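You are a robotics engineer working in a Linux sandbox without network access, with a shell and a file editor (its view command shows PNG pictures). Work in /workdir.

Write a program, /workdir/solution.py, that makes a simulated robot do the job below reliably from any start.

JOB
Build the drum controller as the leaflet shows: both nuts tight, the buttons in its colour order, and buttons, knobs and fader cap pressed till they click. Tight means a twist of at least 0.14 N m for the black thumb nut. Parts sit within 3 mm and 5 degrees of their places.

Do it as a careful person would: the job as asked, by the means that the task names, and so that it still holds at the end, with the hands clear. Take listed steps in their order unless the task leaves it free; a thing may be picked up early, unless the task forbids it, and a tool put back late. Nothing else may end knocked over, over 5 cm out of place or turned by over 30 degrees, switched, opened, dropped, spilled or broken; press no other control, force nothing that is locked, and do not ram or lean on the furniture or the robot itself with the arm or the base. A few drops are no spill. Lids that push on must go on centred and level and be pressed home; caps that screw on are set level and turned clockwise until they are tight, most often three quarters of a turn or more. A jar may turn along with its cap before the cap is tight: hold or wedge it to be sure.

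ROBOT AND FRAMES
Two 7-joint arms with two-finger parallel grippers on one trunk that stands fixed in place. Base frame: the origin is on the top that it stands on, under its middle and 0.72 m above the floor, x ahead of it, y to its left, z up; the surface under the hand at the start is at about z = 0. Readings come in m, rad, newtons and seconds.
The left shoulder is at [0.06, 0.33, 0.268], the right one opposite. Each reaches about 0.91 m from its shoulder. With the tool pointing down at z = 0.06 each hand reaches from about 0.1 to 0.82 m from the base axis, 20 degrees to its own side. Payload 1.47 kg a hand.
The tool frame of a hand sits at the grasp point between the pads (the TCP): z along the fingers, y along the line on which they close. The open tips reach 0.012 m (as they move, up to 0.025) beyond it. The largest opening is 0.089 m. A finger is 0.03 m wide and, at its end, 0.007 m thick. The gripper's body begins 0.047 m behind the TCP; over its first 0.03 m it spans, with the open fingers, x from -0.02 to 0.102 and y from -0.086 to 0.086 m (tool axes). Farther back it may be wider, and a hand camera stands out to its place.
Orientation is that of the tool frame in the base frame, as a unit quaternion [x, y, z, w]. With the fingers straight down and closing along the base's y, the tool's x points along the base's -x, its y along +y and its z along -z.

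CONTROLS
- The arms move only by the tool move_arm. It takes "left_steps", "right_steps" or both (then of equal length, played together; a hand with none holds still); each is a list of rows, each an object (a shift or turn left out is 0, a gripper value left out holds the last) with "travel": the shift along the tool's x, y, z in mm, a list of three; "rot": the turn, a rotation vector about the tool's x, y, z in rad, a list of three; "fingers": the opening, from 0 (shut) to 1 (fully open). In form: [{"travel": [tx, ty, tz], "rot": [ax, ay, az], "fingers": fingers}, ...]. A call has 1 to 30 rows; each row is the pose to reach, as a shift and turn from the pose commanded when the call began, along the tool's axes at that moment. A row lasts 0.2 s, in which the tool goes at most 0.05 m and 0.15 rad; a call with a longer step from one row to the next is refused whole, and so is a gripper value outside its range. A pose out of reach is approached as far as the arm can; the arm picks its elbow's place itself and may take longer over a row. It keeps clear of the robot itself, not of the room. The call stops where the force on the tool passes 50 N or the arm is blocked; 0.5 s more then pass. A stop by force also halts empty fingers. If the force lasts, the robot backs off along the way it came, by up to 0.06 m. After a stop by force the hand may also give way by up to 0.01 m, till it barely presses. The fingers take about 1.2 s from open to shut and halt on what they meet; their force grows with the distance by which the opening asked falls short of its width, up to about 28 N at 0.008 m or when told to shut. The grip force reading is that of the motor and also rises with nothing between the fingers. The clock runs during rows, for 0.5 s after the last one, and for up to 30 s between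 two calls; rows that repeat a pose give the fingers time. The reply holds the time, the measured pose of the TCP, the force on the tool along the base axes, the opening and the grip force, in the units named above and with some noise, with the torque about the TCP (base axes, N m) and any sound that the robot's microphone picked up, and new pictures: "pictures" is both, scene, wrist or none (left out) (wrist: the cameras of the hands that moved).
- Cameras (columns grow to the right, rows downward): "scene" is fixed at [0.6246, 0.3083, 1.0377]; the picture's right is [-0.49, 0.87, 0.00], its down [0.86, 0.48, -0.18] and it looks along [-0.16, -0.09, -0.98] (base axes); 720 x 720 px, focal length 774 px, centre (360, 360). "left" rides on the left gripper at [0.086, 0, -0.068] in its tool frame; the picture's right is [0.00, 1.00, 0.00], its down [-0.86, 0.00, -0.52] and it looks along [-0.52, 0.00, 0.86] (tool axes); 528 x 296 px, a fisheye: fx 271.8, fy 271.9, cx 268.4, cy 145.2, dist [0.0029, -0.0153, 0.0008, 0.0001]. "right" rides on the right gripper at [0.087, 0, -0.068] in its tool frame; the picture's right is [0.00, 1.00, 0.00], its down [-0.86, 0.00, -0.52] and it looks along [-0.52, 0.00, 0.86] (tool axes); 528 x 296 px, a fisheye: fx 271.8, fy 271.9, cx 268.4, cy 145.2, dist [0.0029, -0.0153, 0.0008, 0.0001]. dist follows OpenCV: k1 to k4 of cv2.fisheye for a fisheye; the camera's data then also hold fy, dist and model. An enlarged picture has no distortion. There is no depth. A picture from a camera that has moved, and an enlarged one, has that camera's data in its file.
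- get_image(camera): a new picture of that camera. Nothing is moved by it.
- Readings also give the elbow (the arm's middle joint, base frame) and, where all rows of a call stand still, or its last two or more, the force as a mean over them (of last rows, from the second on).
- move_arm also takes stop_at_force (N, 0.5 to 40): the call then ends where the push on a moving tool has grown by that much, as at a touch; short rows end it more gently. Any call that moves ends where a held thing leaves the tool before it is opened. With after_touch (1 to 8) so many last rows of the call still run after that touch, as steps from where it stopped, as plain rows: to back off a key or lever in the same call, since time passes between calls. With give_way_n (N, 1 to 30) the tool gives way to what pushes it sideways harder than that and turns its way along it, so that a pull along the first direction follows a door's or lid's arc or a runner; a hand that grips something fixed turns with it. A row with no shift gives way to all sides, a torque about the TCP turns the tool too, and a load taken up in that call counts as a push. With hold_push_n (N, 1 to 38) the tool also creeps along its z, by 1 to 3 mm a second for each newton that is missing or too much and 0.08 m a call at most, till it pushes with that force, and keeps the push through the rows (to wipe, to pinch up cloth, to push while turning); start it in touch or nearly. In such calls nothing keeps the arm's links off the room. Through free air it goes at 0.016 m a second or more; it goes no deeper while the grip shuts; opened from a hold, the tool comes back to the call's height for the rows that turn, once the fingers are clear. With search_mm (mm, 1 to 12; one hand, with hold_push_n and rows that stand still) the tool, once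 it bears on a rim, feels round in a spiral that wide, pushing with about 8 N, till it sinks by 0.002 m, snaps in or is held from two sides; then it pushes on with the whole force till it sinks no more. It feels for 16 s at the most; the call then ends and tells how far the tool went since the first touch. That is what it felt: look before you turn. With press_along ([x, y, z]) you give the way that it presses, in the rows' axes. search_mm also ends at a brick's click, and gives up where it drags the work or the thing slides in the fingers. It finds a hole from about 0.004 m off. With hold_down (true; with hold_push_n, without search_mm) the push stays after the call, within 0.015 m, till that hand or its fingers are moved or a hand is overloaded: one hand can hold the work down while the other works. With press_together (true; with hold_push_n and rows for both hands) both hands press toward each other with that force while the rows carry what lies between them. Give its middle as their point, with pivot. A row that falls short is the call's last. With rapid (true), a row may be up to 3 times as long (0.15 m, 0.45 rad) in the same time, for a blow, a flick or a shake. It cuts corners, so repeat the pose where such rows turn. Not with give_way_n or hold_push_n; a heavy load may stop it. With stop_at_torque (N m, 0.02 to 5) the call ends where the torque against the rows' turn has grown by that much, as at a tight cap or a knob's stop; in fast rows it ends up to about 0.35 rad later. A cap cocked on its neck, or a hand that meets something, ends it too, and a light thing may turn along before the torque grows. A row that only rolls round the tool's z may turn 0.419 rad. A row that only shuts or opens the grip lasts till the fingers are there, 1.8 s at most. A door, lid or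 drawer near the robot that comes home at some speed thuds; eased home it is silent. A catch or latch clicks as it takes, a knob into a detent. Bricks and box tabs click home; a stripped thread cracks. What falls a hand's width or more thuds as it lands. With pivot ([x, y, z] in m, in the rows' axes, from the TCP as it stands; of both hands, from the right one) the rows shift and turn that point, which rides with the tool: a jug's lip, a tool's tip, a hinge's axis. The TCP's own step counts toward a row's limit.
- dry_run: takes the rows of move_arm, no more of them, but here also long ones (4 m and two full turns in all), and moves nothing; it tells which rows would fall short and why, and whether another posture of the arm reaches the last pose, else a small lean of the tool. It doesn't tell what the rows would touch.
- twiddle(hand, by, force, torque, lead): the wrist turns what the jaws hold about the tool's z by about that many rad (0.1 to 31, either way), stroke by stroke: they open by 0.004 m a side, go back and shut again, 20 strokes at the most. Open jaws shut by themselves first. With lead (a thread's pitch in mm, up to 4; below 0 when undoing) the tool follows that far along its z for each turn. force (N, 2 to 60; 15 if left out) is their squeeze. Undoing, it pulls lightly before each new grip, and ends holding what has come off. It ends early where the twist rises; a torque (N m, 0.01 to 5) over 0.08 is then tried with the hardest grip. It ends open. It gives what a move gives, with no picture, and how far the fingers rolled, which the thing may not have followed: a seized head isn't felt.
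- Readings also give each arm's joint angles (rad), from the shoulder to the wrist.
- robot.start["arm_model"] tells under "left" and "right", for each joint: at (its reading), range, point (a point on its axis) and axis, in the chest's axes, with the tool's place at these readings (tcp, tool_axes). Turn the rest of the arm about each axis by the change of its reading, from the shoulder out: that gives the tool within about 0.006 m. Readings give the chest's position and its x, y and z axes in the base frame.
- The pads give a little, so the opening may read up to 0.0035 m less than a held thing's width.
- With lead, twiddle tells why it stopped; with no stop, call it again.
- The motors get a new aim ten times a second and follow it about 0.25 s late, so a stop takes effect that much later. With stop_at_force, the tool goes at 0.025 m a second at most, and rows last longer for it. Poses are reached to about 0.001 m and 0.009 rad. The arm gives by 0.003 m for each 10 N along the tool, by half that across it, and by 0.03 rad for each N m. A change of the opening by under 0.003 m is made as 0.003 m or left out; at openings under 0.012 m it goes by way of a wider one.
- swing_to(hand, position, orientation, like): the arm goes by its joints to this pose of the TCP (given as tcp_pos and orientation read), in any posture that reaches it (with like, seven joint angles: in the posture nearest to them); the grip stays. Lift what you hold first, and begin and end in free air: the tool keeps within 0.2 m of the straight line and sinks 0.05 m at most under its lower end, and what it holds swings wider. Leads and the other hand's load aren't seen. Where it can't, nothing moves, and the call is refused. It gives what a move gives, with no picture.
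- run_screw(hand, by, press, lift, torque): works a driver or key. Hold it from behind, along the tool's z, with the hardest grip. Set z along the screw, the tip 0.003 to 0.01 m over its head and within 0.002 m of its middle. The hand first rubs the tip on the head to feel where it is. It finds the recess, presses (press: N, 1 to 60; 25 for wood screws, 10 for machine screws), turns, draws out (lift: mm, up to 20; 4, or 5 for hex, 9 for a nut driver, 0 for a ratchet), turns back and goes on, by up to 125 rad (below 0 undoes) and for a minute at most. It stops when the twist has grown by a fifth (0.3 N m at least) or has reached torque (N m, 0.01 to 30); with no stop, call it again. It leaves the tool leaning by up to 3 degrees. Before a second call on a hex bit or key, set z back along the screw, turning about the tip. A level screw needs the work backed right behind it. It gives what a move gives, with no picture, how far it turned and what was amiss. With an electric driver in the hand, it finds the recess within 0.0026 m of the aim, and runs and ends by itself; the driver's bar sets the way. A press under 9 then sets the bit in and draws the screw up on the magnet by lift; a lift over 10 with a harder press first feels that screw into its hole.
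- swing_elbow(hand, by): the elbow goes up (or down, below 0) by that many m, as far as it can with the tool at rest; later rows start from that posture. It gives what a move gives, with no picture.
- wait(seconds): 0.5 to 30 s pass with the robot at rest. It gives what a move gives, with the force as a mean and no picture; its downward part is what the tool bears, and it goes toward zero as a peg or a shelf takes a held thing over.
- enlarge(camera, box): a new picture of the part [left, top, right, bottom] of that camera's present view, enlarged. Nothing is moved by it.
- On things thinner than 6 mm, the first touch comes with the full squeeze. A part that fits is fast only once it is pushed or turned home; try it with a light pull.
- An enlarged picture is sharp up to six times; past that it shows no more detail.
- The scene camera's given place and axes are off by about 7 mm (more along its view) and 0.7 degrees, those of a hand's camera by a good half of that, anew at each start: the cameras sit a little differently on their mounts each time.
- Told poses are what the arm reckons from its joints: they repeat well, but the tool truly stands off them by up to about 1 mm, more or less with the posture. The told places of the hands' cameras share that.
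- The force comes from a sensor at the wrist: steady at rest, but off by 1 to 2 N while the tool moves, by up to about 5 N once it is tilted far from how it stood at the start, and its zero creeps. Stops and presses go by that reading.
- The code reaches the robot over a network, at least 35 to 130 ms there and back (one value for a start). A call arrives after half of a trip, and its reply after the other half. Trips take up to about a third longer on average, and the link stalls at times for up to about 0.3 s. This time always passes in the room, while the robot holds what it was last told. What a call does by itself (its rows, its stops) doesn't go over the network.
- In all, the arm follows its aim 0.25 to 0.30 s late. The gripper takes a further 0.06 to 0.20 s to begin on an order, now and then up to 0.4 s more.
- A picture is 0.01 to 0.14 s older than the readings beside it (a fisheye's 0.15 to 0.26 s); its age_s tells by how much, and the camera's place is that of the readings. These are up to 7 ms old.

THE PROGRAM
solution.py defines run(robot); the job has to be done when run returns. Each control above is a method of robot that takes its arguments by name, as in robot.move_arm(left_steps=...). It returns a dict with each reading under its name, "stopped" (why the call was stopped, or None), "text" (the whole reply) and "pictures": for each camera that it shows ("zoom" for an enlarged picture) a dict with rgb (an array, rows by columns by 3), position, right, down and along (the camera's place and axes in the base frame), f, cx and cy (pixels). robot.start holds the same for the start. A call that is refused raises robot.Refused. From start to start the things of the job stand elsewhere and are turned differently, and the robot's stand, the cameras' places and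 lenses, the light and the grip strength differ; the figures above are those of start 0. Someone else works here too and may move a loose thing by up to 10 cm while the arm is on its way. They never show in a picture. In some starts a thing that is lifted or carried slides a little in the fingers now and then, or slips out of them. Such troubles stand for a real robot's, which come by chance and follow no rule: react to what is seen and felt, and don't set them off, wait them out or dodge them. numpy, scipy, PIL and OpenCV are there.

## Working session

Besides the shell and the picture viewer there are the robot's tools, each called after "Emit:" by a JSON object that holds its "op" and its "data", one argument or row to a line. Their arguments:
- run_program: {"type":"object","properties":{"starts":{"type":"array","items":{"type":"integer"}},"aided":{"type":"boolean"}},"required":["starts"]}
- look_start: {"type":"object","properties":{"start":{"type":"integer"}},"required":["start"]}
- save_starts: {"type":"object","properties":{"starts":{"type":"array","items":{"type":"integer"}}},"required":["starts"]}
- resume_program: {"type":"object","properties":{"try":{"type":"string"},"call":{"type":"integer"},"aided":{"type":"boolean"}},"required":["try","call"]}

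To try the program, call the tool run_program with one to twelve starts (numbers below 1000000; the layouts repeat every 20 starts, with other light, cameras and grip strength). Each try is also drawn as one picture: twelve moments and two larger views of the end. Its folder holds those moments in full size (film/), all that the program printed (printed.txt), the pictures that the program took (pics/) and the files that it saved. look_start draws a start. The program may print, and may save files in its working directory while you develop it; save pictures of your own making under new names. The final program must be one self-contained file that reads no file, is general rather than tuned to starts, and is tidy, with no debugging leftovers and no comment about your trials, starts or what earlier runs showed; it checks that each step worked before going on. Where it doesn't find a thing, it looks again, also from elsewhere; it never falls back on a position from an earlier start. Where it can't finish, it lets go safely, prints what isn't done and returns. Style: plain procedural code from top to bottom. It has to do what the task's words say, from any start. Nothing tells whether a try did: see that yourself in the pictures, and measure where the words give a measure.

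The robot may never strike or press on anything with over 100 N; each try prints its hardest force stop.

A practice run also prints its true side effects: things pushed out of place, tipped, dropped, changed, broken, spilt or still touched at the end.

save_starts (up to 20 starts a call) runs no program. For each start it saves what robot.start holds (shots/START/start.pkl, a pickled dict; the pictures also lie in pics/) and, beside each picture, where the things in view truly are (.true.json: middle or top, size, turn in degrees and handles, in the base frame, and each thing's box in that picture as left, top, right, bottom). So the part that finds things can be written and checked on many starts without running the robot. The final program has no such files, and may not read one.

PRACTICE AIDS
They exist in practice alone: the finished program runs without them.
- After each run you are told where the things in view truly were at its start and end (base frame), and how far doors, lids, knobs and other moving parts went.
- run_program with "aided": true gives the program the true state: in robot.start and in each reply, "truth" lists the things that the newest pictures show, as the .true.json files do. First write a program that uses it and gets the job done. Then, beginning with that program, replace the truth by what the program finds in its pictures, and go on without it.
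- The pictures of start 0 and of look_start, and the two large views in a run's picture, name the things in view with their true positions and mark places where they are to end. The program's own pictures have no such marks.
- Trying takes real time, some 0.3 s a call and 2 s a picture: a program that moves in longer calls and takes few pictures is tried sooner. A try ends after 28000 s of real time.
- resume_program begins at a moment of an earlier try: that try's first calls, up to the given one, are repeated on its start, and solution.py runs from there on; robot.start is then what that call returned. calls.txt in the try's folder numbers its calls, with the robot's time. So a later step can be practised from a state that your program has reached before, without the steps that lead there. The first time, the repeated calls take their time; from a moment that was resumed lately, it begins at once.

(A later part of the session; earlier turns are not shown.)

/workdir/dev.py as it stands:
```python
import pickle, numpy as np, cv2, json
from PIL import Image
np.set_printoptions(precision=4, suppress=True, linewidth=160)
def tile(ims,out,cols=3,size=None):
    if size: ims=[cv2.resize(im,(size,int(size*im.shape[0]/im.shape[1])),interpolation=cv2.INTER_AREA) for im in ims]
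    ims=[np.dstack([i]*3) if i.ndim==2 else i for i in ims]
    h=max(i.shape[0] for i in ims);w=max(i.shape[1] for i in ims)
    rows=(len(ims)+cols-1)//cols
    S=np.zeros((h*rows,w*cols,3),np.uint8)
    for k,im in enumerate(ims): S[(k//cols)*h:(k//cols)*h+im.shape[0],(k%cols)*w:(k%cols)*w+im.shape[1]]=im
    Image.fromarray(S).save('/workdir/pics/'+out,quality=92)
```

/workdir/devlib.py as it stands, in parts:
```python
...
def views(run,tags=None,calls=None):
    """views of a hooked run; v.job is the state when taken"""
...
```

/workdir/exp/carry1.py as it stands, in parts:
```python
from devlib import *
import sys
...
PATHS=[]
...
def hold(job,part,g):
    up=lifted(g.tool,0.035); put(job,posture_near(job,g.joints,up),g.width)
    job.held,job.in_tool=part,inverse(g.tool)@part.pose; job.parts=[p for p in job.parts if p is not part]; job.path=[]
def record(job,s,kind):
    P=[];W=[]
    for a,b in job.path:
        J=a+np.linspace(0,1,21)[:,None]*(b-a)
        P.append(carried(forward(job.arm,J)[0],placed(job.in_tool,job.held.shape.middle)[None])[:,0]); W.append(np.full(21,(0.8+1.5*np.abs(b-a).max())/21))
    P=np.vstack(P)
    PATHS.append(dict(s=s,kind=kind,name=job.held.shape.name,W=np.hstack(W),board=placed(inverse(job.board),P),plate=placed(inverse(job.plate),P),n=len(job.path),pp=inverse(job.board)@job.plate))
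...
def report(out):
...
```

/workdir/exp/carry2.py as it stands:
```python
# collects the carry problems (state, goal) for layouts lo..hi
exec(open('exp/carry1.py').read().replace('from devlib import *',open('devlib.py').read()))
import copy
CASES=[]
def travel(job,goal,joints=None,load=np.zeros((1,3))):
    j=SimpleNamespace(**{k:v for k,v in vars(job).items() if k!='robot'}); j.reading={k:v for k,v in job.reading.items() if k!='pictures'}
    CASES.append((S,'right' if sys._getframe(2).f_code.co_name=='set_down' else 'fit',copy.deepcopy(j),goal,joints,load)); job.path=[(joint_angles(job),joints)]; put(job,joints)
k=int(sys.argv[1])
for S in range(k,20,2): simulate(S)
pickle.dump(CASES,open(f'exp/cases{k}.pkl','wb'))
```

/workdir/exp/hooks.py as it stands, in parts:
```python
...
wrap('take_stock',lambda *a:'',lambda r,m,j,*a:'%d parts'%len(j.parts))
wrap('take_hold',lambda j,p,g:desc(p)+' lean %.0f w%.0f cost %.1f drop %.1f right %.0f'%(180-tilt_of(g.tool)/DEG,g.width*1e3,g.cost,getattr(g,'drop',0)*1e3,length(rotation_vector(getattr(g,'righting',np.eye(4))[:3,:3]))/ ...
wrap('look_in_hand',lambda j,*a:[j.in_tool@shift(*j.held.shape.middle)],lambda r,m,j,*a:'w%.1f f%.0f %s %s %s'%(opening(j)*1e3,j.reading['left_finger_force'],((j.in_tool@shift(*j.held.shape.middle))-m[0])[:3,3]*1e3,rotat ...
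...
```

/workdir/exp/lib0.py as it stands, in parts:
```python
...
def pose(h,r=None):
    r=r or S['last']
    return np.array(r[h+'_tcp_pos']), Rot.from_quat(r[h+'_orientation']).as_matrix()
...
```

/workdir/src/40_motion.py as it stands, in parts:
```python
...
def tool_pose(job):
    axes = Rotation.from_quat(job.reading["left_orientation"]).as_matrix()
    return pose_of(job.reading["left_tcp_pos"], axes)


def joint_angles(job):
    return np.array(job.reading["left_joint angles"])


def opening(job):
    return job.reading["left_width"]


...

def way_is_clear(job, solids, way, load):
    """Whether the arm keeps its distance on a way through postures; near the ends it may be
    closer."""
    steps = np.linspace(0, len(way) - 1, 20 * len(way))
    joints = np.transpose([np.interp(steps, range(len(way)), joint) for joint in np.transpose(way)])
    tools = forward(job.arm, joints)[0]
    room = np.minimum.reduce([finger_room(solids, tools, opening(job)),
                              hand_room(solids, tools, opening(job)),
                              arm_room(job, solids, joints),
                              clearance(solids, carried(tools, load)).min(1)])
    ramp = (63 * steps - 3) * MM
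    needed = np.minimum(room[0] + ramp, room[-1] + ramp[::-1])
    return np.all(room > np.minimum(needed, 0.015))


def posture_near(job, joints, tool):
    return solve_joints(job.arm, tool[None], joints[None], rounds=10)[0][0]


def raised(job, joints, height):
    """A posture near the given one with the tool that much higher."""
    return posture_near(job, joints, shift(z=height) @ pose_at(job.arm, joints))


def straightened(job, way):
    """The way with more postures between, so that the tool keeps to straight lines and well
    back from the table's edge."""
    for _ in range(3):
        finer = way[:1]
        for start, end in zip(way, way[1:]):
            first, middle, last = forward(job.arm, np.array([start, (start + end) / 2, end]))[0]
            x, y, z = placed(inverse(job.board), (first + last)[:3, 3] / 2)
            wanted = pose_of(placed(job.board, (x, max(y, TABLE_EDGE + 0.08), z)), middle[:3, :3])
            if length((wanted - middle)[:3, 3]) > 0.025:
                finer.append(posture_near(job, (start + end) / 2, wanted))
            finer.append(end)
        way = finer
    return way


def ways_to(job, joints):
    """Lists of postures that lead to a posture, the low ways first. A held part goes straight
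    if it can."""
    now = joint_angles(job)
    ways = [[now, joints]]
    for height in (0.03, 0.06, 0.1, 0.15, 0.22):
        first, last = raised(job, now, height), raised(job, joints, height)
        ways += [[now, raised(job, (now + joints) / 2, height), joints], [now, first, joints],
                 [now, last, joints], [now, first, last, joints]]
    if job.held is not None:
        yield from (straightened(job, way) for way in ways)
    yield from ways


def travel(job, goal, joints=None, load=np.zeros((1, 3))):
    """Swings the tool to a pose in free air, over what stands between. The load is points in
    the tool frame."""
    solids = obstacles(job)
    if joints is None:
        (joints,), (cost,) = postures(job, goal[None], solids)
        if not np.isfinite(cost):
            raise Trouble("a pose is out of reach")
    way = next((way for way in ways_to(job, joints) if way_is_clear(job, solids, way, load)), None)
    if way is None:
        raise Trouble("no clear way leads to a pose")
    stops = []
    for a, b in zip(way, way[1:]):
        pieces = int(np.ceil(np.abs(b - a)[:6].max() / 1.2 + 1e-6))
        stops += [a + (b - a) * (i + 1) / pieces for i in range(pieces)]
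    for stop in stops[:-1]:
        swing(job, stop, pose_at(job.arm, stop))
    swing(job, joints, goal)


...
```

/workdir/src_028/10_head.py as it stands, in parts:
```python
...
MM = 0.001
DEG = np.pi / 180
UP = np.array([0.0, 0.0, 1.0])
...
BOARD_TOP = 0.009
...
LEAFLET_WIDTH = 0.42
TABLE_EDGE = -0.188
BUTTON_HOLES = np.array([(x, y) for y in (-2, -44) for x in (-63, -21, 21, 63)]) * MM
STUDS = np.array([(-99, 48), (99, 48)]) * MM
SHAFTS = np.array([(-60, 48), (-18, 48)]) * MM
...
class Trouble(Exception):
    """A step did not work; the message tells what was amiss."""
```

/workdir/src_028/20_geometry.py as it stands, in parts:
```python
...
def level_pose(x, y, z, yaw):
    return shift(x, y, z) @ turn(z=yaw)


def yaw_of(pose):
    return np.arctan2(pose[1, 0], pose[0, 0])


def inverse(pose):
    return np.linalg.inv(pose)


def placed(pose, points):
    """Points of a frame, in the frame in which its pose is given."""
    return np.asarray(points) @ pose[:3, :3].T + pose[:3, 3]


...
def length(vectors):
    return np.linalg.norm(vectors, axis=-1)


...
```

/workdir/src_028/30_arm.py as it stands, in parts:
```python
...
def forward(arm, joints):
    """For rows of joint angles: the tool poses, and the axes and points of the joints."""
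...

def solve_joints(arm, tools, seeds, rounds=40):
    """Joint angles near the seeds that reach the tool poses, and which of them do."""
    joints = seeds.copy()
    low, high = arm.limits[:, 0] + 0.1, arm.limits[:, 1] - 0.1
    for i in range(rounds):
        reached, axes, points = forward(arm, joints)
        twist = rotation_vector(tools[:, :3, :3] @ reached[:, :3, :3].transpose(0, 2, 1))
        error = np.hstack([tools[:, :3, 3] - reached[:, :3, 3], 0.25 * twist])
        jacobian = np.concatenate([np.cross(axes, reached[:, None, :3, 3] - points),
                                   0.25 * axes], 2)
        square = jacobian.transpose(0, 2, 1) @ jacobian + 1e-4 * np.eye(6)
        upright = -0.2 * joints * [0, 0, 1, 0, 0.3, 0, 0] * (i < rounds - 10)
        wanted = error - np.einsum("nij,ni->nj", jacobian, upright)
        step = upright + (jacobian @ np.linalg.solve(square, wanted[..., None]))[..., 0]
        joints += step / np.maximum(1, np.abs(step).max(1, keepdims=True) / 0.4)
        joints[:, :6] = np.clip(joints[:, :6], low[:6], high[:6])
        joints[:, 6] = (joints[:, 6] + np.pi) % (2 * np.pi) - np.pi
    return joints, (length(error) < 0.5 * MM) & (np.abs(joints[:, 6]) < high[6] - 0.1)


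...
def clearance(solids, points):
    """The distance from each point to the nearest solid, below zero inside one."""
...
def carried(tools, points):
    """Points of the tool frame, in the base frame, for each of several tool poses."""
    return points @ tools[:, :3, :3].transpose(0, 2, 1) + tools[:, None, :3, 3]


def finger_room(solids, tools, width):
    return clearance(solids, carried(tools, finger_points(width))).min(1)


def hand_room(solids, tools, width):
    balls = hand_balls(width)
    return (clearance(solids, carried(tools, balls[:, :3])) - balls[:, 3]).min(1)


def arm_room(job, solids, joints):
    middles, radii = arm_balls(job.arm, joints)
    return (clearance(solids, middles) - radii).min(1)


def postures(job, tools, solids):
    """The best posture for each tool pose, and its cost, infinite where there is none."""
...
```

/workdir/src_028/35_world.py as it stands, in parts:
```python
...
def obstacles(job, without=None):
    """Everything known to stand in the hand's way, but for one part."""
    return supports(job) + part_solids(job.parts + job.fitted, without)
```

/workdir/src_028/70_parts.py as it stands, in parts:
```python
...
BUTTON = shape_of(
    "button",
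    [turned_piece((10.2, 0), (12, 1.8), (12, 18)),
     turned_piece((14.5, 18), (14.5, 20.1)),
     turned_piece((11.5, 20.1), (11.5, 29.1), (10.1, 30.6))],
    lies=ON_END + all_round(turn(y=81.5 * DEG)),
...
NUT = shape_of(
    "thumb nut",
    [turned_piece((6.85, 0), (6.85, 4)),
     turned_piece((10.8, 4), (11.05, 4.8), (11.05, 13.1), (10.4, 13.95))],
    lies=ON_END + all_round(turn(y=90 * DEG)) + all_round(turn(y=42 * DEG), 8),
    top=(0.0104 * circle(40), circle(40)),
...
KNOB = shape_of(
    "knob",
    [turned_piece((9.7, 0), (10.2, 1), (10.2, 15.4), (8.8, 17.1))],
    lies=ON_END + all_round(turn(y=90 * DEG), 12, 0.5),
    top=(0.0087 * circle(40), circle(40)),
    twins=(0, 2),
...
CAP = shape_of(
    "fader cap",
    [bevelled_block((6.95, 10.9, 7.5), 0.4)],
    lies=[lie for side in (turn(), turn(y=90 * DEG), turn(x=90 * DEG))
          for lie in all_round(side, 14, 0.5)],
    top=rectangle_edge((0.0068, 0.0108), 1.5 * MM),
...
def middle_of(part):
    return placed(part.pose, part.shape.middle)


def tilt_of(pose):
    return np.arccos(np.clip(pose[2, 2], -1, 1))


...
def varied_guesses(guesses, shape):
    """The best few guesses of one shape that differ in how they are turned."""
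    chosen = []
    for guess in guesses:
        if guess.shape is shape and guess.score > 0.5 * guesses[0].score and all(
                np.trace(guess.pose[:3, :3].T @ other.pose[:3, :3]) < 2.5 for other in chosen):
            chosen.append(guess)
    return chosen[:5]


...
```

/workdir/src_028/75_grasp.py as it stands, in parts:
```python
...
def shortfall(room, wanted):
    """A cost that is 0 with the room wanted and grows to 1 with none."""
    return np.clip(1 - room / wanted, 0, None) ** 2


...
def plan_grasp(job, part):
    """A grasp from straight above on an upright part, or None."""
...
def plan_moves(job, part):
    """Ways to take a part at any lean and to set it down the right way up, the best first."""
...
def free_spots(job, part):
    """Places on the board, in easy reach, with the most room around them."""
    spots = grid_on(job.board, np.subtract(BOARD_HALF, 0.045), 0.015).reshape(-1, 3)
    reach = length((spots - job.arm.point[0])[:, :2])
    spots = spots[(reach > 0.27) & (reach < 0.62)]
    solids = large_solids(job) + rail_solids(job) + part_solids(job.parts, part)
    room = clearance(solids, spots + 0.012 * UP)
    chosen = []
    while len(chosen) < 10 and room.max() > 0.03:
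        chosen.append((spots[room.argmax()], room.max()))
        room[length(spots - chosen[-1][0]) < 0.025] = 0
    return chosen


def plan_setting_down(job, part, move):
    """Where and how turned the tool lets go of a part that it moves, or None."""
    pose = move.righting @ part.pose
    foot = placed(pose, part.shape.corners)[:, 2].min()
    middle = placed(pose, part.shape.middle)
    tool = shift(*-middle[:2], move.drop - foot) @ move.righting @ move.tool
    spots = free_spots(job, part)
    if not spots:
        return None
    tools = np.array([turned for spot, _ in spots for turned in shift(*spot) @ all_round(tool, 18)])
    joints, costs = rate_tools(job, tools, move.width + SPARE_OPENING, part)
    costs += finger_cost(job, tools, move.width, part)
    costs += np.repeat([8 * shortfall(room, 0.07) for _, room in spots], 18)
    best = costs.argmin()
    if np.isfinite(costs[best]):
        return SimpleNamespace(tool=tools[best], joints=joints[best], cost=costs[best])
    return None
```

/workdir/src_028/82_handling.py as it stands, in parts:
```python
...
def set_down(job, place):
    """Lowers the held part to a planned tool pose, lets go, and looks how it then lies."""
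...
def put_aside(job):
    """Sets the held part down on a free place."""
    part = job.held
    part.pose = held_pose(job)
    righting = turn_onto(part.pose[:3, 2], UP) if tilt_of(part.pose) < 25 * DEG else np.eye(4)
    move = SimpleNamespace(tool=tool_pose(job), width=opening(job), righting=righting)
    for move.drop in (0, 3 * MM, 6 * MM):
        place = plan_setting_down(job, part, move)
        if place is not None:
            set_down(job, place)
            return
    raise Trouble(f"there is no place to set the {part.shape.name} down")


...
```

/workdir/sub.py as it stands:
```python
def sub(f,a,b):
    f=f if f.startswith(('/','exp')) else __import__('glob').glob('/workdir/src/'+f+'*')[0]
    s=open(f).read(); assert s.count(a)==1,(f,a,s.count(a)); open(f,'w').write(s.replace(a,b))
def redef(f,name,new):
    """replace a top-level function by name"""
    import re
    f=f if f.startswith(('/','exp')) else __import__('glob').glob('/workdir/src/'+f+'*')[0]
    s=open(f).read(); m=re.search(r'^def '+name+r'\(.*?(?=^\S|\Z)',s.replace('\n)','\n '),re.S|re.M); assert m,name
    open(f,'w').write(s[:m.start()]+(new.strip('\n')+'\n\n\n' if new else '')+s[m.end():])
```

View /workdir/pics/carry.png

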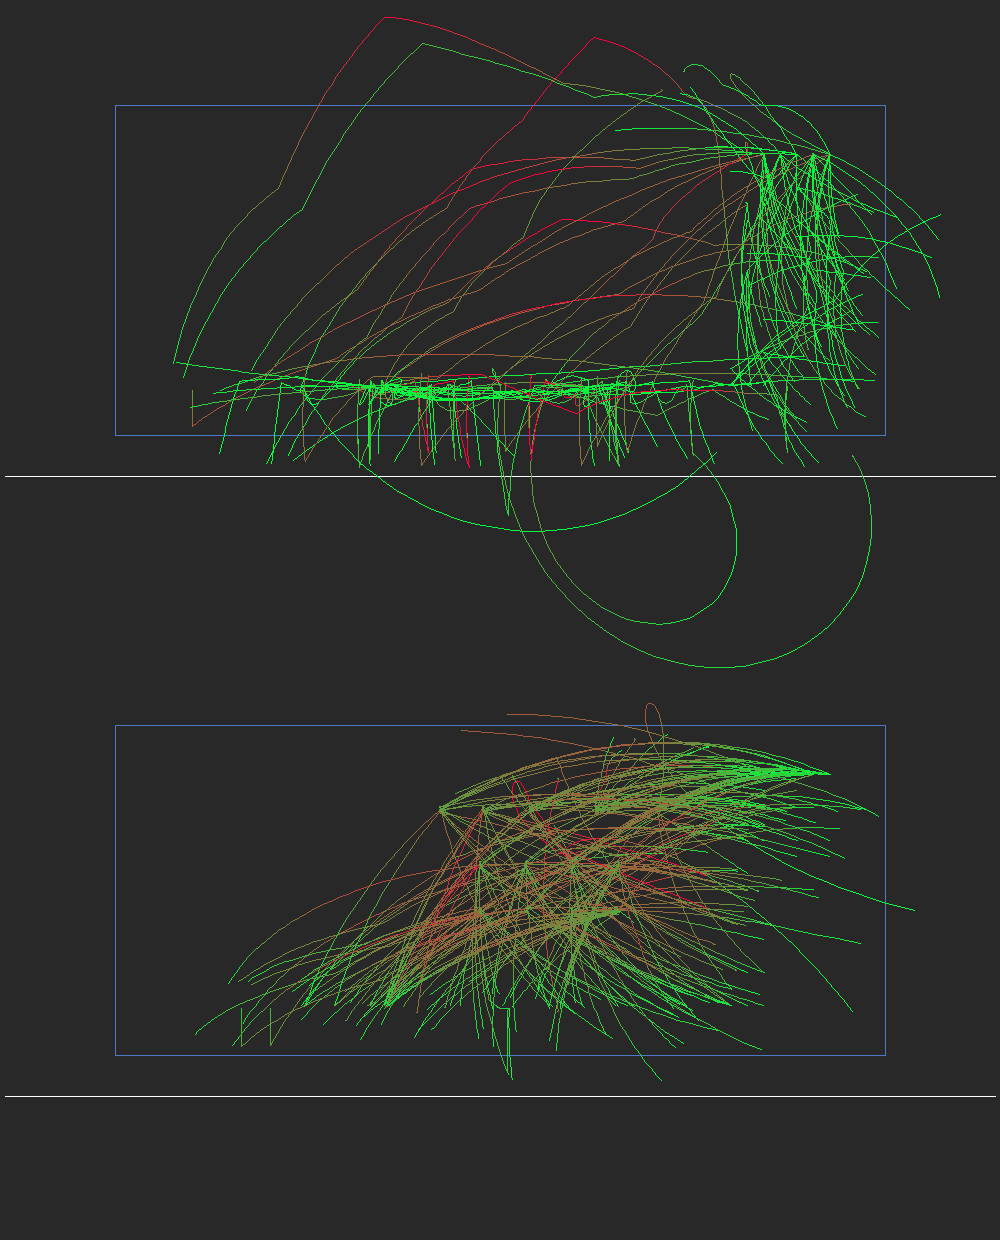

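```bash
cd /workdir && cat > exp/carry5.py <<'E'
exec(open('exp/carry1.py').read().replace('from devlib import *',open('devlib.py').read()))
np.set_printoptions(precision=2,suppress=True,linewidth=220)
by={x.name:x for x in(BUTTON,NUT,KNOB,CAP)}
CASES=sum([pickle.load(open(f'exp/cases{k}.pkl','rb')) for k in(0,1)],[])
for n in map(int,sys.argv[1:]):
    s,kind,job,goal,joints,load=CASES[n]
    for p in job.parts+job.fitted+[job.held]: p.shape=by[p.shape.name]
    solids=obstacles(job); print('case',n,kind,placed(inverse(job.board),tool_pose(job)[:3,3]),placed(inverse(job.board),goal[:3,3]))
    for i,way in enumerate(ways_to(job,joints)):
        if i not in (0,8): continue
        steps = np.linspace(0, len(way) - 1, 20 * len(way))
        J = np.transpose([np.interp(steps, range(len(way)), joint) for joint in np.transpose(way)]); tools=forward(job.arm,J)[0]
        R=np.array([[finger_room([q], tools, opening(job)),hand_room([q], tools, opening(job)),arm_room(job,[q],J),clearance([q], carried(tools, load)).min(1)] for q in solids])
        room=R.min((0,1)); ramp=(63*steps-3)*MM; need=np.minimum(np.minimum(room[0]+ramp,room[-1]+ramp[::-1]),0.015)
        k=(room-need).argmin(); a,b=np.unravel_index(R[:,:,k].argmin(),R.shape[:2])
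        print('  way',i,len(way),'at %.2f'%steps[k],'solid',a,'fhal'[b],'room %.0f need %.0f ends %.0f %.0f'%(room[k]*1e3,need[k]*1e3,room[0]*1e3,room[-1]*1e3),J[k],'lean %.0f'%(180-tilt_of(tools[k])/DEG))
E
python3 -c "exec(open('exp/carry5.py').read())" 1 194 63 39 170 155 140 124 355 390 158
```

```text
case 1 right [ 0.25 -0.17  0.06] [0.24 0.07 0.06]
  way 0 8 at 5.81 solid 2 a room -28 need 15 ends 28 8 [ 1.16  0.51  0.29  2.69  1.66 -1.05 -0.11] lean 53
  way 8 11 at 6.99 solid 1 a room -41 need 15 ends 28 8 [ 0.21 -0.96  0.33  3.06  0.59  0.52  0.68] lean 32
case 194 right [0.38 0.   0.06] [0.27 0.12 0.06]
  way 0 4 at 0.91 solid 2 a room -50 need 15 ends -3 30 [ 0.87 -0.34  0.75  2.93 -0.54  0.88  1.64] lean 41
  way 8 6 at 2.10 solid 2 a room -50 need 15 ends -3 30 [ 1.11 -0.54  0.47  2.87 -0.42  1.08  1.29] lean 38
case 63 fit [ 0.33 -0.05  0.08] [0.07 0.02 0.11]
  way 0 6 at 0.38 solid 5 h room -17 need 15 ends -0 22 [ 1.18 -0.61 -0.49  2.93  2.64 -0.65  1.08] lean 10
  way 8 8 at 1.45 solid 5 h room -24 need 15 ends -0 22 [ 1.21 -0.89 -0.45  2.84  2.64 -0.95  1.02] lean 14
case 39 right [ 0.18 -0.18  0.06] [ 0.06 -0.11  0.06]
  way 0 6 at 1.13 solid 27 l room -5 need 15 ends 27 30 [-0.59 -0.32  0.21  2.9   0.78  0.78  0.89] lean 26
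  way 8 14 at 2.00 solid 5 a room -10 need 15 ends 27 30 [-0.71 -0.48  0.11  3.05  1.06  0.9   0.77] lean 40
case 170 right [ 0.32 -0.18  0.06] [ 0.02 -0.11  0.06]
  way 0 6 at 1.01 solid 5 a room -12 need 15 ends 16 30 [-0.78 -0.57  0.21  3.06  0.53  1.12  0.52] lean 31
  way 8 13 at 4.96 solid 2 a room -12 need 15 ends 16 30 [-1.1  -0.94  0.07  3.06  0.44  1.58  0.47] lean 38
case 155 right [ 0.2  -0.18  0.06] [-0.17 -0.11  0.06]
  way 0 5 at 0.77 solid 38 l room -2 need 15 ends 23 31 [-0.23 -0.31  0.04  2.89  0.17  0.62  1.15] lean 6
  way 8 12 at 1.01 solid 5 a room 2 need 15 ends 23 31 [-0.34 -0.5   0.09  3.    0.46  0.74  1.01] lean 15
case 140 right [ 0.03 -0.18  0.06] [ 0.12 -0.11  0.06]
  way 0 6 at 1.09 solid 27 l room -5 need 15 ends 29 10 [-0.12  0.21  0.08  2.3   0.47  0.72  1.1 ] lean 18
  way 8 13 at 0.79 solid 27 l room 3 need 15 ends 29 10 [-0.36  0.27  0.17  2.26  0.83  0.82  0.91] lean 35
case 124 right [-0.03 -0.19  0.06] [-0.13 -0.11  0.06]
  way 0 5 at 2.06 solid 27 l room -5 need 15 ends 32 30 [-0.21  0.42  0.1   1.98  0.27  0.81  0.75] lean 14
  way 8 12 at 0.83 solid 27 f room 6 need 15 ends 32 30 [-0.41  0.51  0.14  1.86  0.51  1.14  0.77] lean 35
case 355 right [ 0.27 -0.17  0.06] [-0.11 -0.12  0.06]
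  way 0 5 at 3.07 solid 24 f room -4 need 15 ends 6 31 [-0.21  0.38  0.12  2.03  0.11  1.21 -1.52] lean 29
  way 8 12 at 0.23 solid 5 a room 9 need 15 ends 6 31 [-0.01 -0.43  0.07  2.97 -0.38  0.93 -0.59] lean 25
case 390 right [ 0.19 -0.19  0.06] [-0.09 -0.11  0.06]
  way 0 6 at 2.56 solid 16 l room 11 need 15 ends 32 29 [ 0.86  0.07 -0.72  2.71  0.07  0.09  0.86] lean 17
  way 8 12 at 0.18 solid 16 l room 28 need 15 ends 32 29 [-0.18 -0.18 -0.    2.76  0.28  0.64  0.99] lean 10
case 158 right [0.26 0.1  0.07] [-0.17 -0.11  0.06]
  way 0 5 at 1.21 solid 15 h room -11 need 15 ends 35 31 [-0.36  0.31  0.21  2.41 -2.29 -0.68 -0.66] lean 32
  way 8 7 at 3.93 solid 14 f room 22 need 15 ends 35 31 [-0.53  0.4   0.1   2.48 -1.21 -0.84 -0.41] lean 56
```

```bash
cd /workdir && python3 - <<'E'
from sub import *
sub('30','''def solve_joints(arm, tools, seeds, rounds=40):
    """Joint angles near the seeds that reach the tool poses, and which of them do."""''','''def solve_joints(arm, tools, seeds, rounds=40, lever=0.25):
    """Joint angles near the seeds that reach the tool poses, and which of them do. A turn of the
    tool counts as the shift that it makes at the end of the lever."""''')
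sub('30','0.25 * twist','lever * twist')
sub('30','0.25 * axes]','lever * axes]')
redef('40','posture_near','''
def posture_near(job, joints, tool, lever=0.25):
    return solve_joints(job.arm, tool[None], joints[None], 10, lever)[0][0]
''')
redef('40','straightened','''
def way_over_board(job, start, end, height):
    """Postures by which the tool goes over the middle part of the board, at a height above the
    straight line."""
    count = int(np.abs(end - start)[:6].max() / 0.6) + 2
    seeds = np.linspace(start, end, count)
    tools = forward(job.arm, seeds)[0]
    line = placed(inverse(job.board), np.linspace(tools[0, :3, 3], tools[-1, :3, 3], count))
    tools[:, :3, 3] = placed(job.board, np.clip(line + height * UP, *CARRYING_SPACE))
    return [start, *(posture_near(job, seed, tool, 0.03) for seed, tool in zip(seeds, tools)), end]


def nears_edge(job, way):
    """Whether the tool swings toward the table's edge, or rises close to it."""
    _, y, z = placed(inverse(job.board), forward(job.arm, postures_along(way)[0])[0][:, :3, 3]).T
    return np.any((y < TABLE_EDGE + 0.06) & (y < y[0] + z - z[0] - 5 * MM))
''')
redef('40','way_is_clear','''
def postures_along(way):
    """Postures in small steps along a way, and how many of its legs lie behind each."""
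    legs = np.linspace(0, len(way) - 1, 20 * len(way))
    return np.transpose([np.interp(legs, range(len(way)), q) for q in np.transpose(way)]), legs


def way_is_clear(job, solids, way, load):
    """Whether the arm keeps its distance along a way; near the ends it may be closer."""
    joints, legs = postures_along(way)
    tools = forward(job.arm, joints)[0]
    room = np.minimum.reduce([finger_room(solids, tools, opening(job)),
                              hand_room(solids, tools, opening(job)),
                              arm_room(job, solids, joints),
                              clearance(solids, carried(tools, load)).min(1)])
    ramp = (63 * legs - 3) * MM
    needed = np.minimum(room[0] + ramp, room[-1] + ramp[::-1])
    return np.all(room > np.minimum(needed, 0.015))
''')
redef('40','ways_to','''
def ways_to(job, joints):
    """Lists of postures that lead to a posture, the low ways first. With a part in the hand,
    those that near the table's edge come last."""
    now = joint_angles(job)
    ways = [[now, joints]]
    for height in (0.03, 0.06, 0.1, 0.15, 0.22):
        first, last = raised(job, now, height), raised(job, joints, height)
        ways += [[now, raised(job, (now + joints) / 2, height), joints], [now, first, joints],
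                 [now, last, joints], [now, first, last, joints]]
        if job.held is not None:
            ways += [way_over_board(job, now, joints, height - less) for less in (0.015, 0)]
    return ways if job.held is None else sorted(ways, key=partial(nears_edge, job))
''')
sub('10','''TABLE_EDGE = -0.188
''','''TABLE_EDGE = -0.188
CARRYING_SPACE = ((-0.3, -0.1, 0), (0.2, 0.1, 0.4))
''')
sub('75','''    chosen = []
    while len(chosen) < 10 and room.max() > 0.03:
        chosen.append((spots[room.argmax()], room.max()))
        room[length(spots - chosen[-1][0]) < 0.025] = 0
    return chosen
''','''    costs = 8 * shortfall(room, 0.07) + 2 * length(spots - part.pose[:3, 3])
    costs[room < 0.03] = np.inf
    chosen = []
    while len(chosen) < 12 and np.isfinite(costs.min()):
        chosen.append((spots[costs.argmin()], costs.min()))
        costs[length(spots - chosen[-1][0]) < 0.035] = np.inf
    return chosen
''')
sub('75','''"""Places on the board, in easy reach, with the most room around them."""''','''"""Places on the board, in easy reach, with their costs: the roomy and near ones first."""''')
sub('75','''    costs += np.repeat([8 * shortfall(room, 0.07) for _, room in spots], 18)
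''','''    costs += np.repeat([cost for _, cost in spots], 18) + 0.3 * length((joints - move.joints)[:, :6])
''')
sub('82','''    move = SimpleNamespace(tool=tool_pose(job), width=opening(job), righting=righting)
''','''    move = SimpleNamespace(tool=tool_pose(job), joints=joint_angles(job), width=opening(job),
                           righting=righting)
''')
E
export OMP_NUM_THREADS=1 OPENBLAS_NUM_THREADS=1; (timeout 400 python3 -c "exec(open('exp/carry2.py').read())" 0 & timeout 400 python3 -c "exec(open('exp/carry2.py').read())" 1; wait); time timeout 300 python3 -c "exec(open('exp/carry4.py').read())"
```

```text
63 6 fit button 3 [ 0.01 -0.05  0.05] [0.33 0.1  0.31] [ 1.28 -0.5  -0.57  2.89  2.74 -0.73  1.34] [ 0.27 -0.05 -0.    2.45 -0.    0.74  0.18]
93 8 fit fader cap 2 [0.09 0.07 0.04] [0.11 0.13 0.16] [ 0.62  0.26  0.02  2.2  -0.01  0.68 -0.78] [ 0.52  0.18 -0.01  2.18  0.    0.77  0.37]
126 12 right button 2 [-0.21 -0.19  0.02] [-0.15 -0.1   0.08] [-0.45  0.69  0.23  1.7   0.75  0.54  1.54] [-0.11  0.54  0.04  2.32 -0.07 -0.52 -0.  ]
140 14 right button 3 [ 0.03 -0.32  0.03] [ 0.11 -0.09  0.15] [-0.43  0.33  0.1   2.18  0.76  0.9   0.85] [-0.39  0.27  0.09  3.02 -0.56 -0.91 -0.14]
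194 18 right no clear way leads to a pose knob [ 1.72 -0.31  0.16  3.06 -0.83  1.09  2.39] [ 1.12 -0.18  0.02  2.73 -0.44  0.84 -0.51]
cpu mean/max 0.25358351574668403 1.9202485084533691 swings {'right': array([ 0, 92, 17,  7,  5, 10,  4]), 'fit': array([  0,  32, 169,  59])}
right 135 time 456 beyond edge 0.011 over ledge 0.130 within 7cm 0.288 z mean 0.053 z>.1 0.016 z>.15 0.000 nut near holes 0.002
fit 260 time 858 beyond edge 0.000 over ledge 0.001 within 7cm 0.011 z mean 0.086 z>.1 0.218 z>.15 0.007 nut near holes 0.023
real	1m43.023s
user	1m42.939s
sys	0m0.060s
```

View /workdir/pics/carry.png

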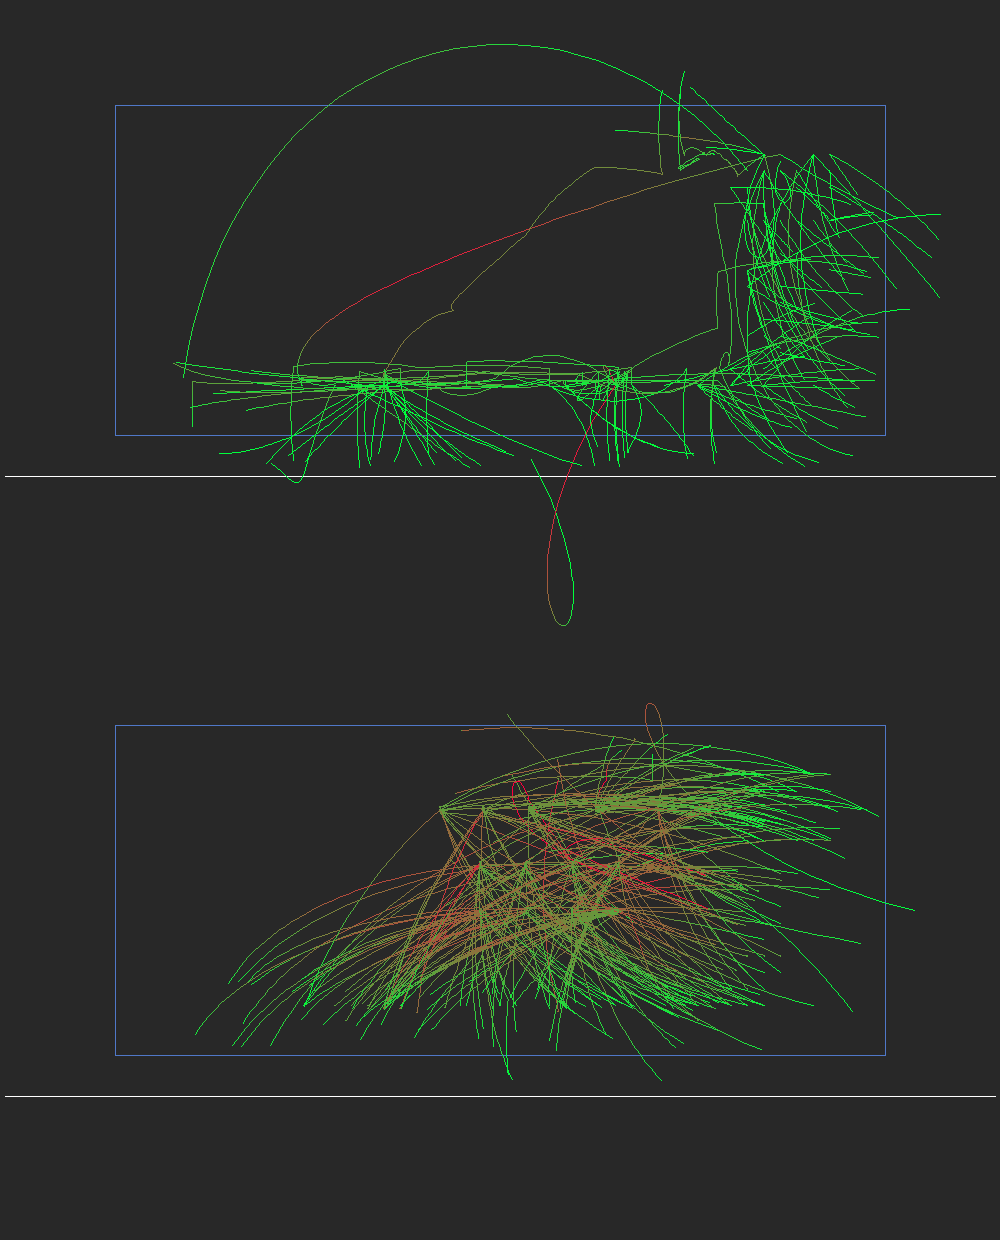

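```bash
cd /workdir && python3 - <<'E'
from sub import *
redef('40','nears_edge','''
def nears_edge(job, way):
    """Whether the tool comes close to the table's edge, other than in leaving it briskly."""
    line = placed(inverse(job.board), forward(job.arm, postures_along(way)[0])[0][:, :3, 3])
    leaving = line[0, 1] + 0.7 * length(line - line[0]) - 5 * MM
    return np.any(line[:, 1] < np.minimum(leaving, TABLE_EDGE + 0.06))
''')
sub('exp/carry5.py','if i not in (0,8): continue','if i>11: continue')
sub('exp/carry5.py',"print('  way',i,len(way),","print('  way',i,len(way),nears_edge(job,way),")
E
python3 -c "exec(open('exp/carry5.py').read())" 140 194 63 93; grep "take_hold orange" runs/027_start78/log.txt runs/019_start58/log.txt | cut -c1-190
```

```text
case 140 right [ 0.03 -0.18  0.06] [ 0.12 -0.11  0.06]
  way 0 7 False at 1.60 solid 27 l room 1 need 15 ends 29 10 [-0.25  0.14  0.21  2.38  0.54  0.65  1.02] lean 20
  way 1 7 False at 5.87 solid 5 a room 11 need 15 ends 29 10 [-0.4   0.24  0.09  3.03 -0.57 -0.9  -0.12] lean 46
  way 2 7 False at 5.01 solid 5 a room 6 need 15 ends 29 10 [-0.42 -0.02  0.09  3.05 -0.75 -0.72  0.1 ] lean 46
  way 3 7 False at 5.01 solid 5 a room 3 need 15 ends 29 10 [-0.42 -0.11  0.06  3.04 -0.87 -0.67  0.22] lean 46
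  way 4 2 True at 0.44 solid 0 l room -43 need 15 ends 29 10 [-0.41  0.3   0.1   2.55  0.18  0.11  0.42] lean 11
  way 5 3 True at 0.75 solid 0 l room -17 need 15 ends 29 10 [-0.42  0.22  0.1   2.51  0.27  0.3   0.49] lean 9
  way 6 3 True at 1.49 solid 0 l room -31 need 15 ends 29 10 [-0.41  0.26  0.09  2.59  0.1   0.04  0.39] lean 14
  way 7 3 True at 0.34 solid 0 l room -18 need 15 ends 29 10 [-0.44  0.24  0.1   2.47  0.26  0.33  0.57] lean 9
  way 8 4 True at 1.41 solid 0 l room -3 need 15 ends 29 10 [-0.44  0.19  0.09  2.53  0.14  0.25  0.54] lean 11
  way 9 3 True at 1.42 solid 0 l room 3 need 15 ends 29 10 [-0.4   0.16  0.09  2.79 -0.18 -0.28  0.15] lean 27
  way 10 3 True at 1.56 solid 0 l room -21 need 15 ends 29 10 [-0.41  0.24  0.09  2.65 -0.   -0.06  0.34] lean 18
  way 11 3 True at 0.24 solid 0 l room 4 need 15 ends 29 10 [-0.44  0.23  0.09  2.38  0.35  0.53  0.71] lean 11
case 194 right [ 0.38 -0.    0.06] [0.31 0.06 0.06]
  way 0 2 False at 0.46 solid 2 a room -47 need 15 ends -11 30 [ 1.44 -0.25  0.1   2.91 -0.65  0.97  1.05] lean 38
  way 1 3 False at 0.88 solid 2 a room -48 need 15 ends -11 30 [ 1.48 -0.36  0.1   2.91 -0.6   1.08  1.04] lean 38
  way 2 3 False at 1.46 solid 2 a room -48 need 15 ends -11 30 [ 1.47 -0.35  0.1   2.91 -0.6   1.04  0.99] lean 37
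  way 3 3 False at 0.47 solid 2 a room -48 need 15 ends -11 30 [ 1.44 -0.29  0.1   2.89 -0.62  1.02  0.99] lean 38
  way 4 4 False at 1.44 solid 2 a room -48 need 15 ends -11 30 [ 1.49 -0.39  0.1   2.9  -0.58  1.09  1.01] lean 38
  way 5 5 False at 0.44 solid 2 a room -10 need 14 ends -11 30 [ 1.48 -0.27 -0.02  3.   -1.2   0.98  2.33] lean 50
  way 6 5 False at 0.44 solid 2 a room -9 need 14 ends -11 30 [ 1.49 -0.3  -0.03  3.   -1.17  0.99  2.29] lean 50
  way 7 3 False at 0.85 solid 2 a room -49 need 15 ends -11 30 [ 1.49 -0.45  0.11  2.89 -0.56  1.17  1.03] lean 39
  way 8 3 False at 1.46 solid 2 a room -46 need 15 ends -11 30 [ 1.48 -0.43  0.11  2.91 -0.56  1.1   0.92] lean 37
  way 9 3 False at 0.47 solid 2 a room -50 need 15 ends -11 30 [ 1.45 -0.33  0.1   2.88 -0.61  1.07  0.97] lean 38
  way 10 4 False at 1.48 solid 2 a room -46 need 15 ends -11 30 [ 1.47 -0.5   0.11  2.87 -0.52  1.19  0.82] lean 37
  way 11 5 False at 0.44 solid 2 a room -9 need 14 ends -11 30 [ 1.49 -0.34 -0.03  3.01 -1.15  1.    2.25] lean 50
case 63 fit [ 0.33 -0.05  0.08] [0.07 0.02 0.11]
  way 0 2 False at 0.21 solid 15 l room -2 need 10 ends -0 22 [ 1.07 -0.41 -0.45  2.8   2.18 -0.42  1.1 ] lean 27
  way 1 3 False at 0.31 solid 15 l room 3 need 15 ends -0 22 [ 1.06 -0.46 -0.44  2.84  2.19 -0.48  1.29] lean 26
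  way 2 3 False at 0.98 solid 5 h room -0 need 15 ends -0 22 [ 1.27 -0.6  -0.52  2.85  2.76 -0.86  1.34] lean 0
  way 3 3 False at 0.20 solid 15 l room 2 need 9 ends -0 22 [ 1.08 -0.42 -0.45  2.79  2.18 -0.41  1.11] lean 28
  way 4 4 False at 0.99 solid 5 h room -0 need 15 ends -0 22 [ 1.27 -0.6  -0.52  2.85  2.76 -0.86  1.34] lean 0
  way 5 8 False at 4.01 solid 1 a room -22 need 15 ends -0 22 [ 0.27 -0.91 -0.01  3.06  1.02  0.35  0.6 ] lean 49
  way 6 8 False at 4.01 solid 1 a room -42 need 15 ends -0 22 [ 0.18 -0.98  0.05  3.06  0.95  0.46  0.7 ] lean 48
  way 7 3 False at 0.27 solid 15 l room 7 need 14 ends -0 22 [ 1.04 -0.49 -0.41  2.84  2.21 -0.47  1.34] lean 27
  way 8 3 False at 0.98 solid 5 h room -0 need 15 ends -0 22 [ 1.26 -0.67 -0.49  2.8   2.78 -0.98  1.34] lean 0
  way 9 3 False at 0.17 solid 15 l room 4 need 7 ends -0 22 [ 1.11 -0.45 -0.47  2.8   2.27 -0.45  1.15] lean 26
  way 10 4 False at 0.99 solid 5 h room -0 need 15 ends -0 22 [ 1.26 -0.67 -0.49  2.8   2.78 -0.98  1.34] lean 0
  way 11 8 False at 4.01 solid 1 a room -55 need 15 ends -0 22 [ 0.13 -1.04  0.08  3.06  0.89  0.53  0.75] lean 47
case 93 fit [0.11 0.13 0.06] [0.09 0.07 0.1 ]
  way 0 2 False at 0.15 solid 13 f room 5 need 14 ends 8 23 [ 0.6   0.25  0.01  2.2  -0.01  0.69 -0.6 ] lean 0
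  way 1 3 False at 0.17 solid 13 f room 8 need 15 ends 8 23 [ 0.61  0.25  0.01  2.2  -0.01  0.7  -0.68] lean 0
  way 2 3 False at 0.17 solid 7 f room 10 need 15 ends 8 23 [ 0.62  0.25  0.02  2.2  -0.01  0.69 -0.78] lean 0
  way 3 3 False at 0.14 solid 13 f room 8 need 13 ends 8 23 [ 0.6   0.24  0.01  2.2  -0.01  0.7  -0.62] lean 0
  way 4 4 False at 0.19 solid 13 f room 11 need 15 ends 8 23 [ 0.62  0.25  0.02  2.2  -0.01  0.69 -0.78] lean 0
  way 5 4 False at 0.27 solid 13 f room 4 need 15 ends 8 23 [ 0.61  0.24  0.01  2.21 -0.    0.68 -0.79] lean 0
  way 6 4 False at 0.19 solid 13 f room 7 need 15 ends 8 23 [ 0.61  0.24  0.01  2.21 -0.01  0.69 -0.79] lean 0
  way 7 3 False at 0.14 solid 13 f room 11 need 13 ends 8 23 [ 0.61  0.24  0.01  2.2  -0.01  0.7  -0.7 ] lean 0
  way 8 3 False at 0.17 solid 13 f room 13 need 15 ends 8 23 [ 0.62  0.24  0.02  2.2  -0.01  0.7  -0.78] lean 0
  way 9 3 False at 0.10 solid 13 f room 9 need 11 ends 8 23 [ 0.61  0.24  0.01  2.2  -0.01  0.7  -0.66] lean 0
  way 10 4 False at 0.15 solid 13 f room 13 need 14 ends 8 23 [ 0.62  0.24  0.02  2.2  -0.01  0.7  -0.78] lean 0
  way 11 4 False at 0.15 solid 13 f room 8 need 14 ends 8 23 [ 0.61  0.24  0.01  2.21 -0.01  0.69 -0.79] lean 0
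runs/027_start78/log.txt: 552 1156.4   take_hold orange knob [549. 298.   9.] t0 s0.88 [orange encoder knob e[-0.36  0.44 -0.45] t0] lean 0 w20 cost 0.5 drop 0.0 right 0
runs/027_start78/log.txt: 581 1202.5    take_hold orange knob [179. 190.   9.] t86 s0.80 [orange encoder knob e[-0.8   0.62 -0.88] t86] lean 20 w20 cost 17.1 drop 0.0 right 0
runs/027_start78/log.txt: 603 1237.8    take_hold orange knob [244.  57.  19.] t85 s0.75 [orange encoder knob e[ 0.23  0.34 -0.14] t86] lean 20 w20 cost 5.3 drop 2.1 right 71
runs/027_start78/log.txt: 626 1281.0   take_hold orange knob [307. 221.  18.] t0 s0.76 [orange encoder knob e[-0.25 -0.38 -0.45] t0] lean 0 w20 cost 0.4 drop 0.0 right 0
runs/019_start58/log.txt: 565 1148.5   take_hold orange knob [549. 298.   9.] t0 s0.86 [orange encoder knob e[ 0.08 -0.5  -0.45] t0] lean 0 w20 cost 0.7 drop 0.0 right 0
runs/019_start58/log.txt: 592 1188.6    take_hold orange knob [179. 189.  10.] t86 s0.88 [orange encoder knob e[-0.63 -0.53 -0.39] t86] lean 20 w20 cost 16.9 drop 0.0 right 0
runs/019_start58/log.txt: 614 1225.3    take_hold orange knob [244.  58.  19.] t85 s0.78 [orange encoder knob e[-0.03 -0.5  -0.28] t86] lean 20 w20 cost 5.4 drop 2.1 right 71
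runs/019_start58/log.txt: 637 1267.7   take_hold orange knob [305. 216.  18.] t0 s0.80 [orange encoder knob e[ 0.39 -0.63 -0.45] t0] lean 0 w20 cost 0.4 drop 0.0 right 0
```

```bash
cd /workdir && grep -c "no clear way" runs/0*/log.txt | grep -v ":0"; python3 - <<'E'
from sub import *
sub('40','''def way_is_clear(job, solids, way, load):
    """Whether the arm keeps its distance along a way; near the ends it may be closer."""''','''def way_is_clear(job, way, load, distance):
    """Whether the arm keeps a distance from things along a way; near the ends it may be closer."""
    solids = obstacles(job)''')
sub('40','np.minimum(needed, 0.015))','np.minimum(needed, distance))')
redef('40','ways_to','''
def ways_to(job, joints):
    """Lists of postures that lead to a posture, the low ways first."""
    now = joint_angles(job)
    ways = [[now, joints]]
    for height in (0.03, 0.06, 0.1, 0.15, 0.22):
        first, last = raised(job, now, height), raised(job, joints, height)
        ways += [[now, raised(job, (now + joints) / 2, height), joints], [now, first, joints],
                 [now, last, joints], [now, first, last, joints]]
        if job.held is not None:
            ways += [way_over_board(job, now, joints, height - less) for less in (0.015, 0)]
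    return ways


def choose_way(job, joints, load):
    """The lowest clear way to a posture. A part is rather carried close by things than near the
    table's edge."""
    ways = ways_to(job, joints)
    choices = [(way, 0.015) for way in ways]
    if job.held is not None:
        choices += [(way, 0.007) for way in ways]
        choices.sort(key=lambda choice: nears_edge(job, choice[0]))
    for way, distance in choices:
        if way_is_clear(job, way, load, distance):
            return way
    raise Trouble("no clear way leads to a pose")
''')
sub('40','''    solids = obstacles(job)
    if joints is None:
        (joints,), (cost,) = postures(job, goal[None], solids)''','''    if joints is None:
        (joints,), (cost,) = postures(job, goal[None], obstacles(job))''')
sub('40','''    way = next((way for way in ways_to(job, joints) if way_is_clear(job, solids, way, load)), None)
    if way is None:
        raise Trouble("no clear way leads to a pose")
''','''    way = choose_way(job, joints, load)
''')
sub('75','''    costs += np.repeat([cost for _, cost in spots], 18) + 0.3 * length((joints - move.joints)[:, :6])
''','''    costs += np.repeat([cost for _, cost in spots], 18)
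    costs += 0.3 * length((joints - move.joints)[:, :6])
''')
E
cat > exp/carry6.py <<'E'
# re-plan every relocation of the hooked runs from its real state
exec(open('exp/carry1.py').read().replace('from devlib import *',open('devlib.py').read()))
np.set_printoptions(precision=2,suppress=True,linewidth=200)
for pat in sys.argv[2:]:
  for v in views(pat,['take_hold']):
    job=v.job; part=min(job.parts,key=lambda p:length(middle_of(p)-v.point))
    if plan_grasp(job,part) is not None or '77' in v.run: continue
    plans=[(m,plan_setting_down(job,part,m)) for m in plan_moves(job,part)[:6]]
    plans=[(m,p) for m,p in plans if p is not None]
    if not plans: print(v.run,v.call,'NO PLAN'); continue
    m,pl=min(plans,key=lambda p:p[0].cost+p[1].cost); t0=tilt_of(part.pose)
    hold(job,part,m); j0=joint_angles(job)
    try: set_down(job,pl)
    except Stop: pass
    except Trouble as e: print(v.run,v.call,e,j0,pl.joints); continue
    record(job,v.run,'right'); P=PATHS[-1]; p=pl.tool@job.in_tool
    if P['board'][:,1].min()<TABLE_EDGE or P['board'][:,2].max()>0.14: print(v.run,v.call,P['name'],P['n'],P['board'].min(0),P['board'].max(0),j0,pl.joints)
    if tilt_of(p)<0.6:
        part.pose=level_pose(*p[:2,3],BOARD_TOP,yaw_of(p)); job.parts.append(part); job.held=None
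        if plan_grasp(job,part) is None: print(v.run,v.call,'not graspable after',part.shape.name,p[:3,3],length((p[:3,3]-job.arm.point[0])[:2]))
    elif t0<2.3: print(v.run,v.call,'stays lying',part.shape.name,round(m.cost),middle_of(part))
PATHS.append(dict(PATHS[-1],kind='fit')); report(sys.argv[1])
E
export OMP_NUM_THREADS=1 OPENBLAS_NUM_THREADS=1; (timeout 560 python3 -c "exec(open('exp/carry6.py').read())" c1.png '019_*' > /tmp/c1.txt 2>&1 & timeout 560 python3 -c "exec(open('exp/carry6.py').read())" c2.png '027_*' > /tmp/c2.txt 2>&1; wait); cat /tmp/c1.txt /tmp/c2.txt
```

```text
019_start42 210 stays lying thumb nut 21 [0.15 0.24 0.01]
019_start54 357 button 4 [ 0.1  -0.31  0.04] [ 0.18 -0.1   0.11] [-0.37 -0.08  0.01  2.67  0.6   0.79  0.78] [-0.43  0.48 -0.    2.97 -0.74 -1.03 -0.27]
019_start55 179 thumb nut 2 [-0.12 -0.11  0.04] [0.24 0.07 0.18] [ 0.57 -0.34  0.23  3.02  0.75  0.14  2.36] [-0.22  0.84  0.01  2.13 -0.79 -0.9   0.13]
019_start56 259 stays lying thumb nut 17 [0.14 0.18 0.01]
019_start56 282 thumb nut 2 [-0.18 -0.11  0.04] [0.25 0.21 0.17] [-0.48 -0.38  0.95  2.78 -2.22 -0.51 -1.15] [-0.33  0.76  0.13  2.27 -0.33 -0.81 -0.06]
019_start57 265 thumb nut 9 [-0.11 -0.11  0.04] [0.3  0.11 0.16] [ 0.93 -0.02 -0.22  2.55 -2.89 -0.49 -0.98] [-0.56  0.88  0.21  1.58  0.89  1.28 -2.41]
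019_start58 596 stays lying knob 17 [0.18 0.19 0.01]
right 77 time 292 beyond edge 0.012 over ledge 0.085 within 7cm 0.179 z mean 0.060 z>.1 0.074 z>.15 0.015 nut near holes 0.015
fit 1 time 3 beyond edge 0.000 over ledge 0.000 within 7cm 0.000 z mean 0.040 z>.1 0.000 z>.15 0.000 nut near holes 0.000
027_start74 425 button 4 [ 0.1  -0.31  0.04] [ 0.18 -0.1   0.11] [-0.38 -0.08  0.01  2.66  0.6   0.8   0.78] [-0.43  0.48 -0.01  2.96 -0.75 -1.03 -0.27]
027_start76 259 stays lying thumb nut 17 [0.14 0.18 0.01]
027_start78 585 stays lying knob 17 [0.18 0.19 0.01]
027_start82 271 stays lying thumb nut 21 [0.15 0.25 0.01]
027_start83 603 fader cap 2 [0.1  0.1  0.04] [0.23 0.13 0.14] [ 0.71  0.28 -0.    2.18 -0.14  0.69 -1.51] [ 0.79  0.13 -0.    2.5  -0.02  0.6  -0.12]
right 73 time 243 beyond edge 0.014 over ledge 0.071 within 7cm 0.158 z mean 0.058 z>.1 0.033 z>.15 0.000 nut near holes 0.000
fit 1 time 4 beyond edge 0.000 over ledge 0.000 within 7cm 0.000 z mean 0.090 z>.1 0.404 z>.15 0.000 nut near holes 0.000
```

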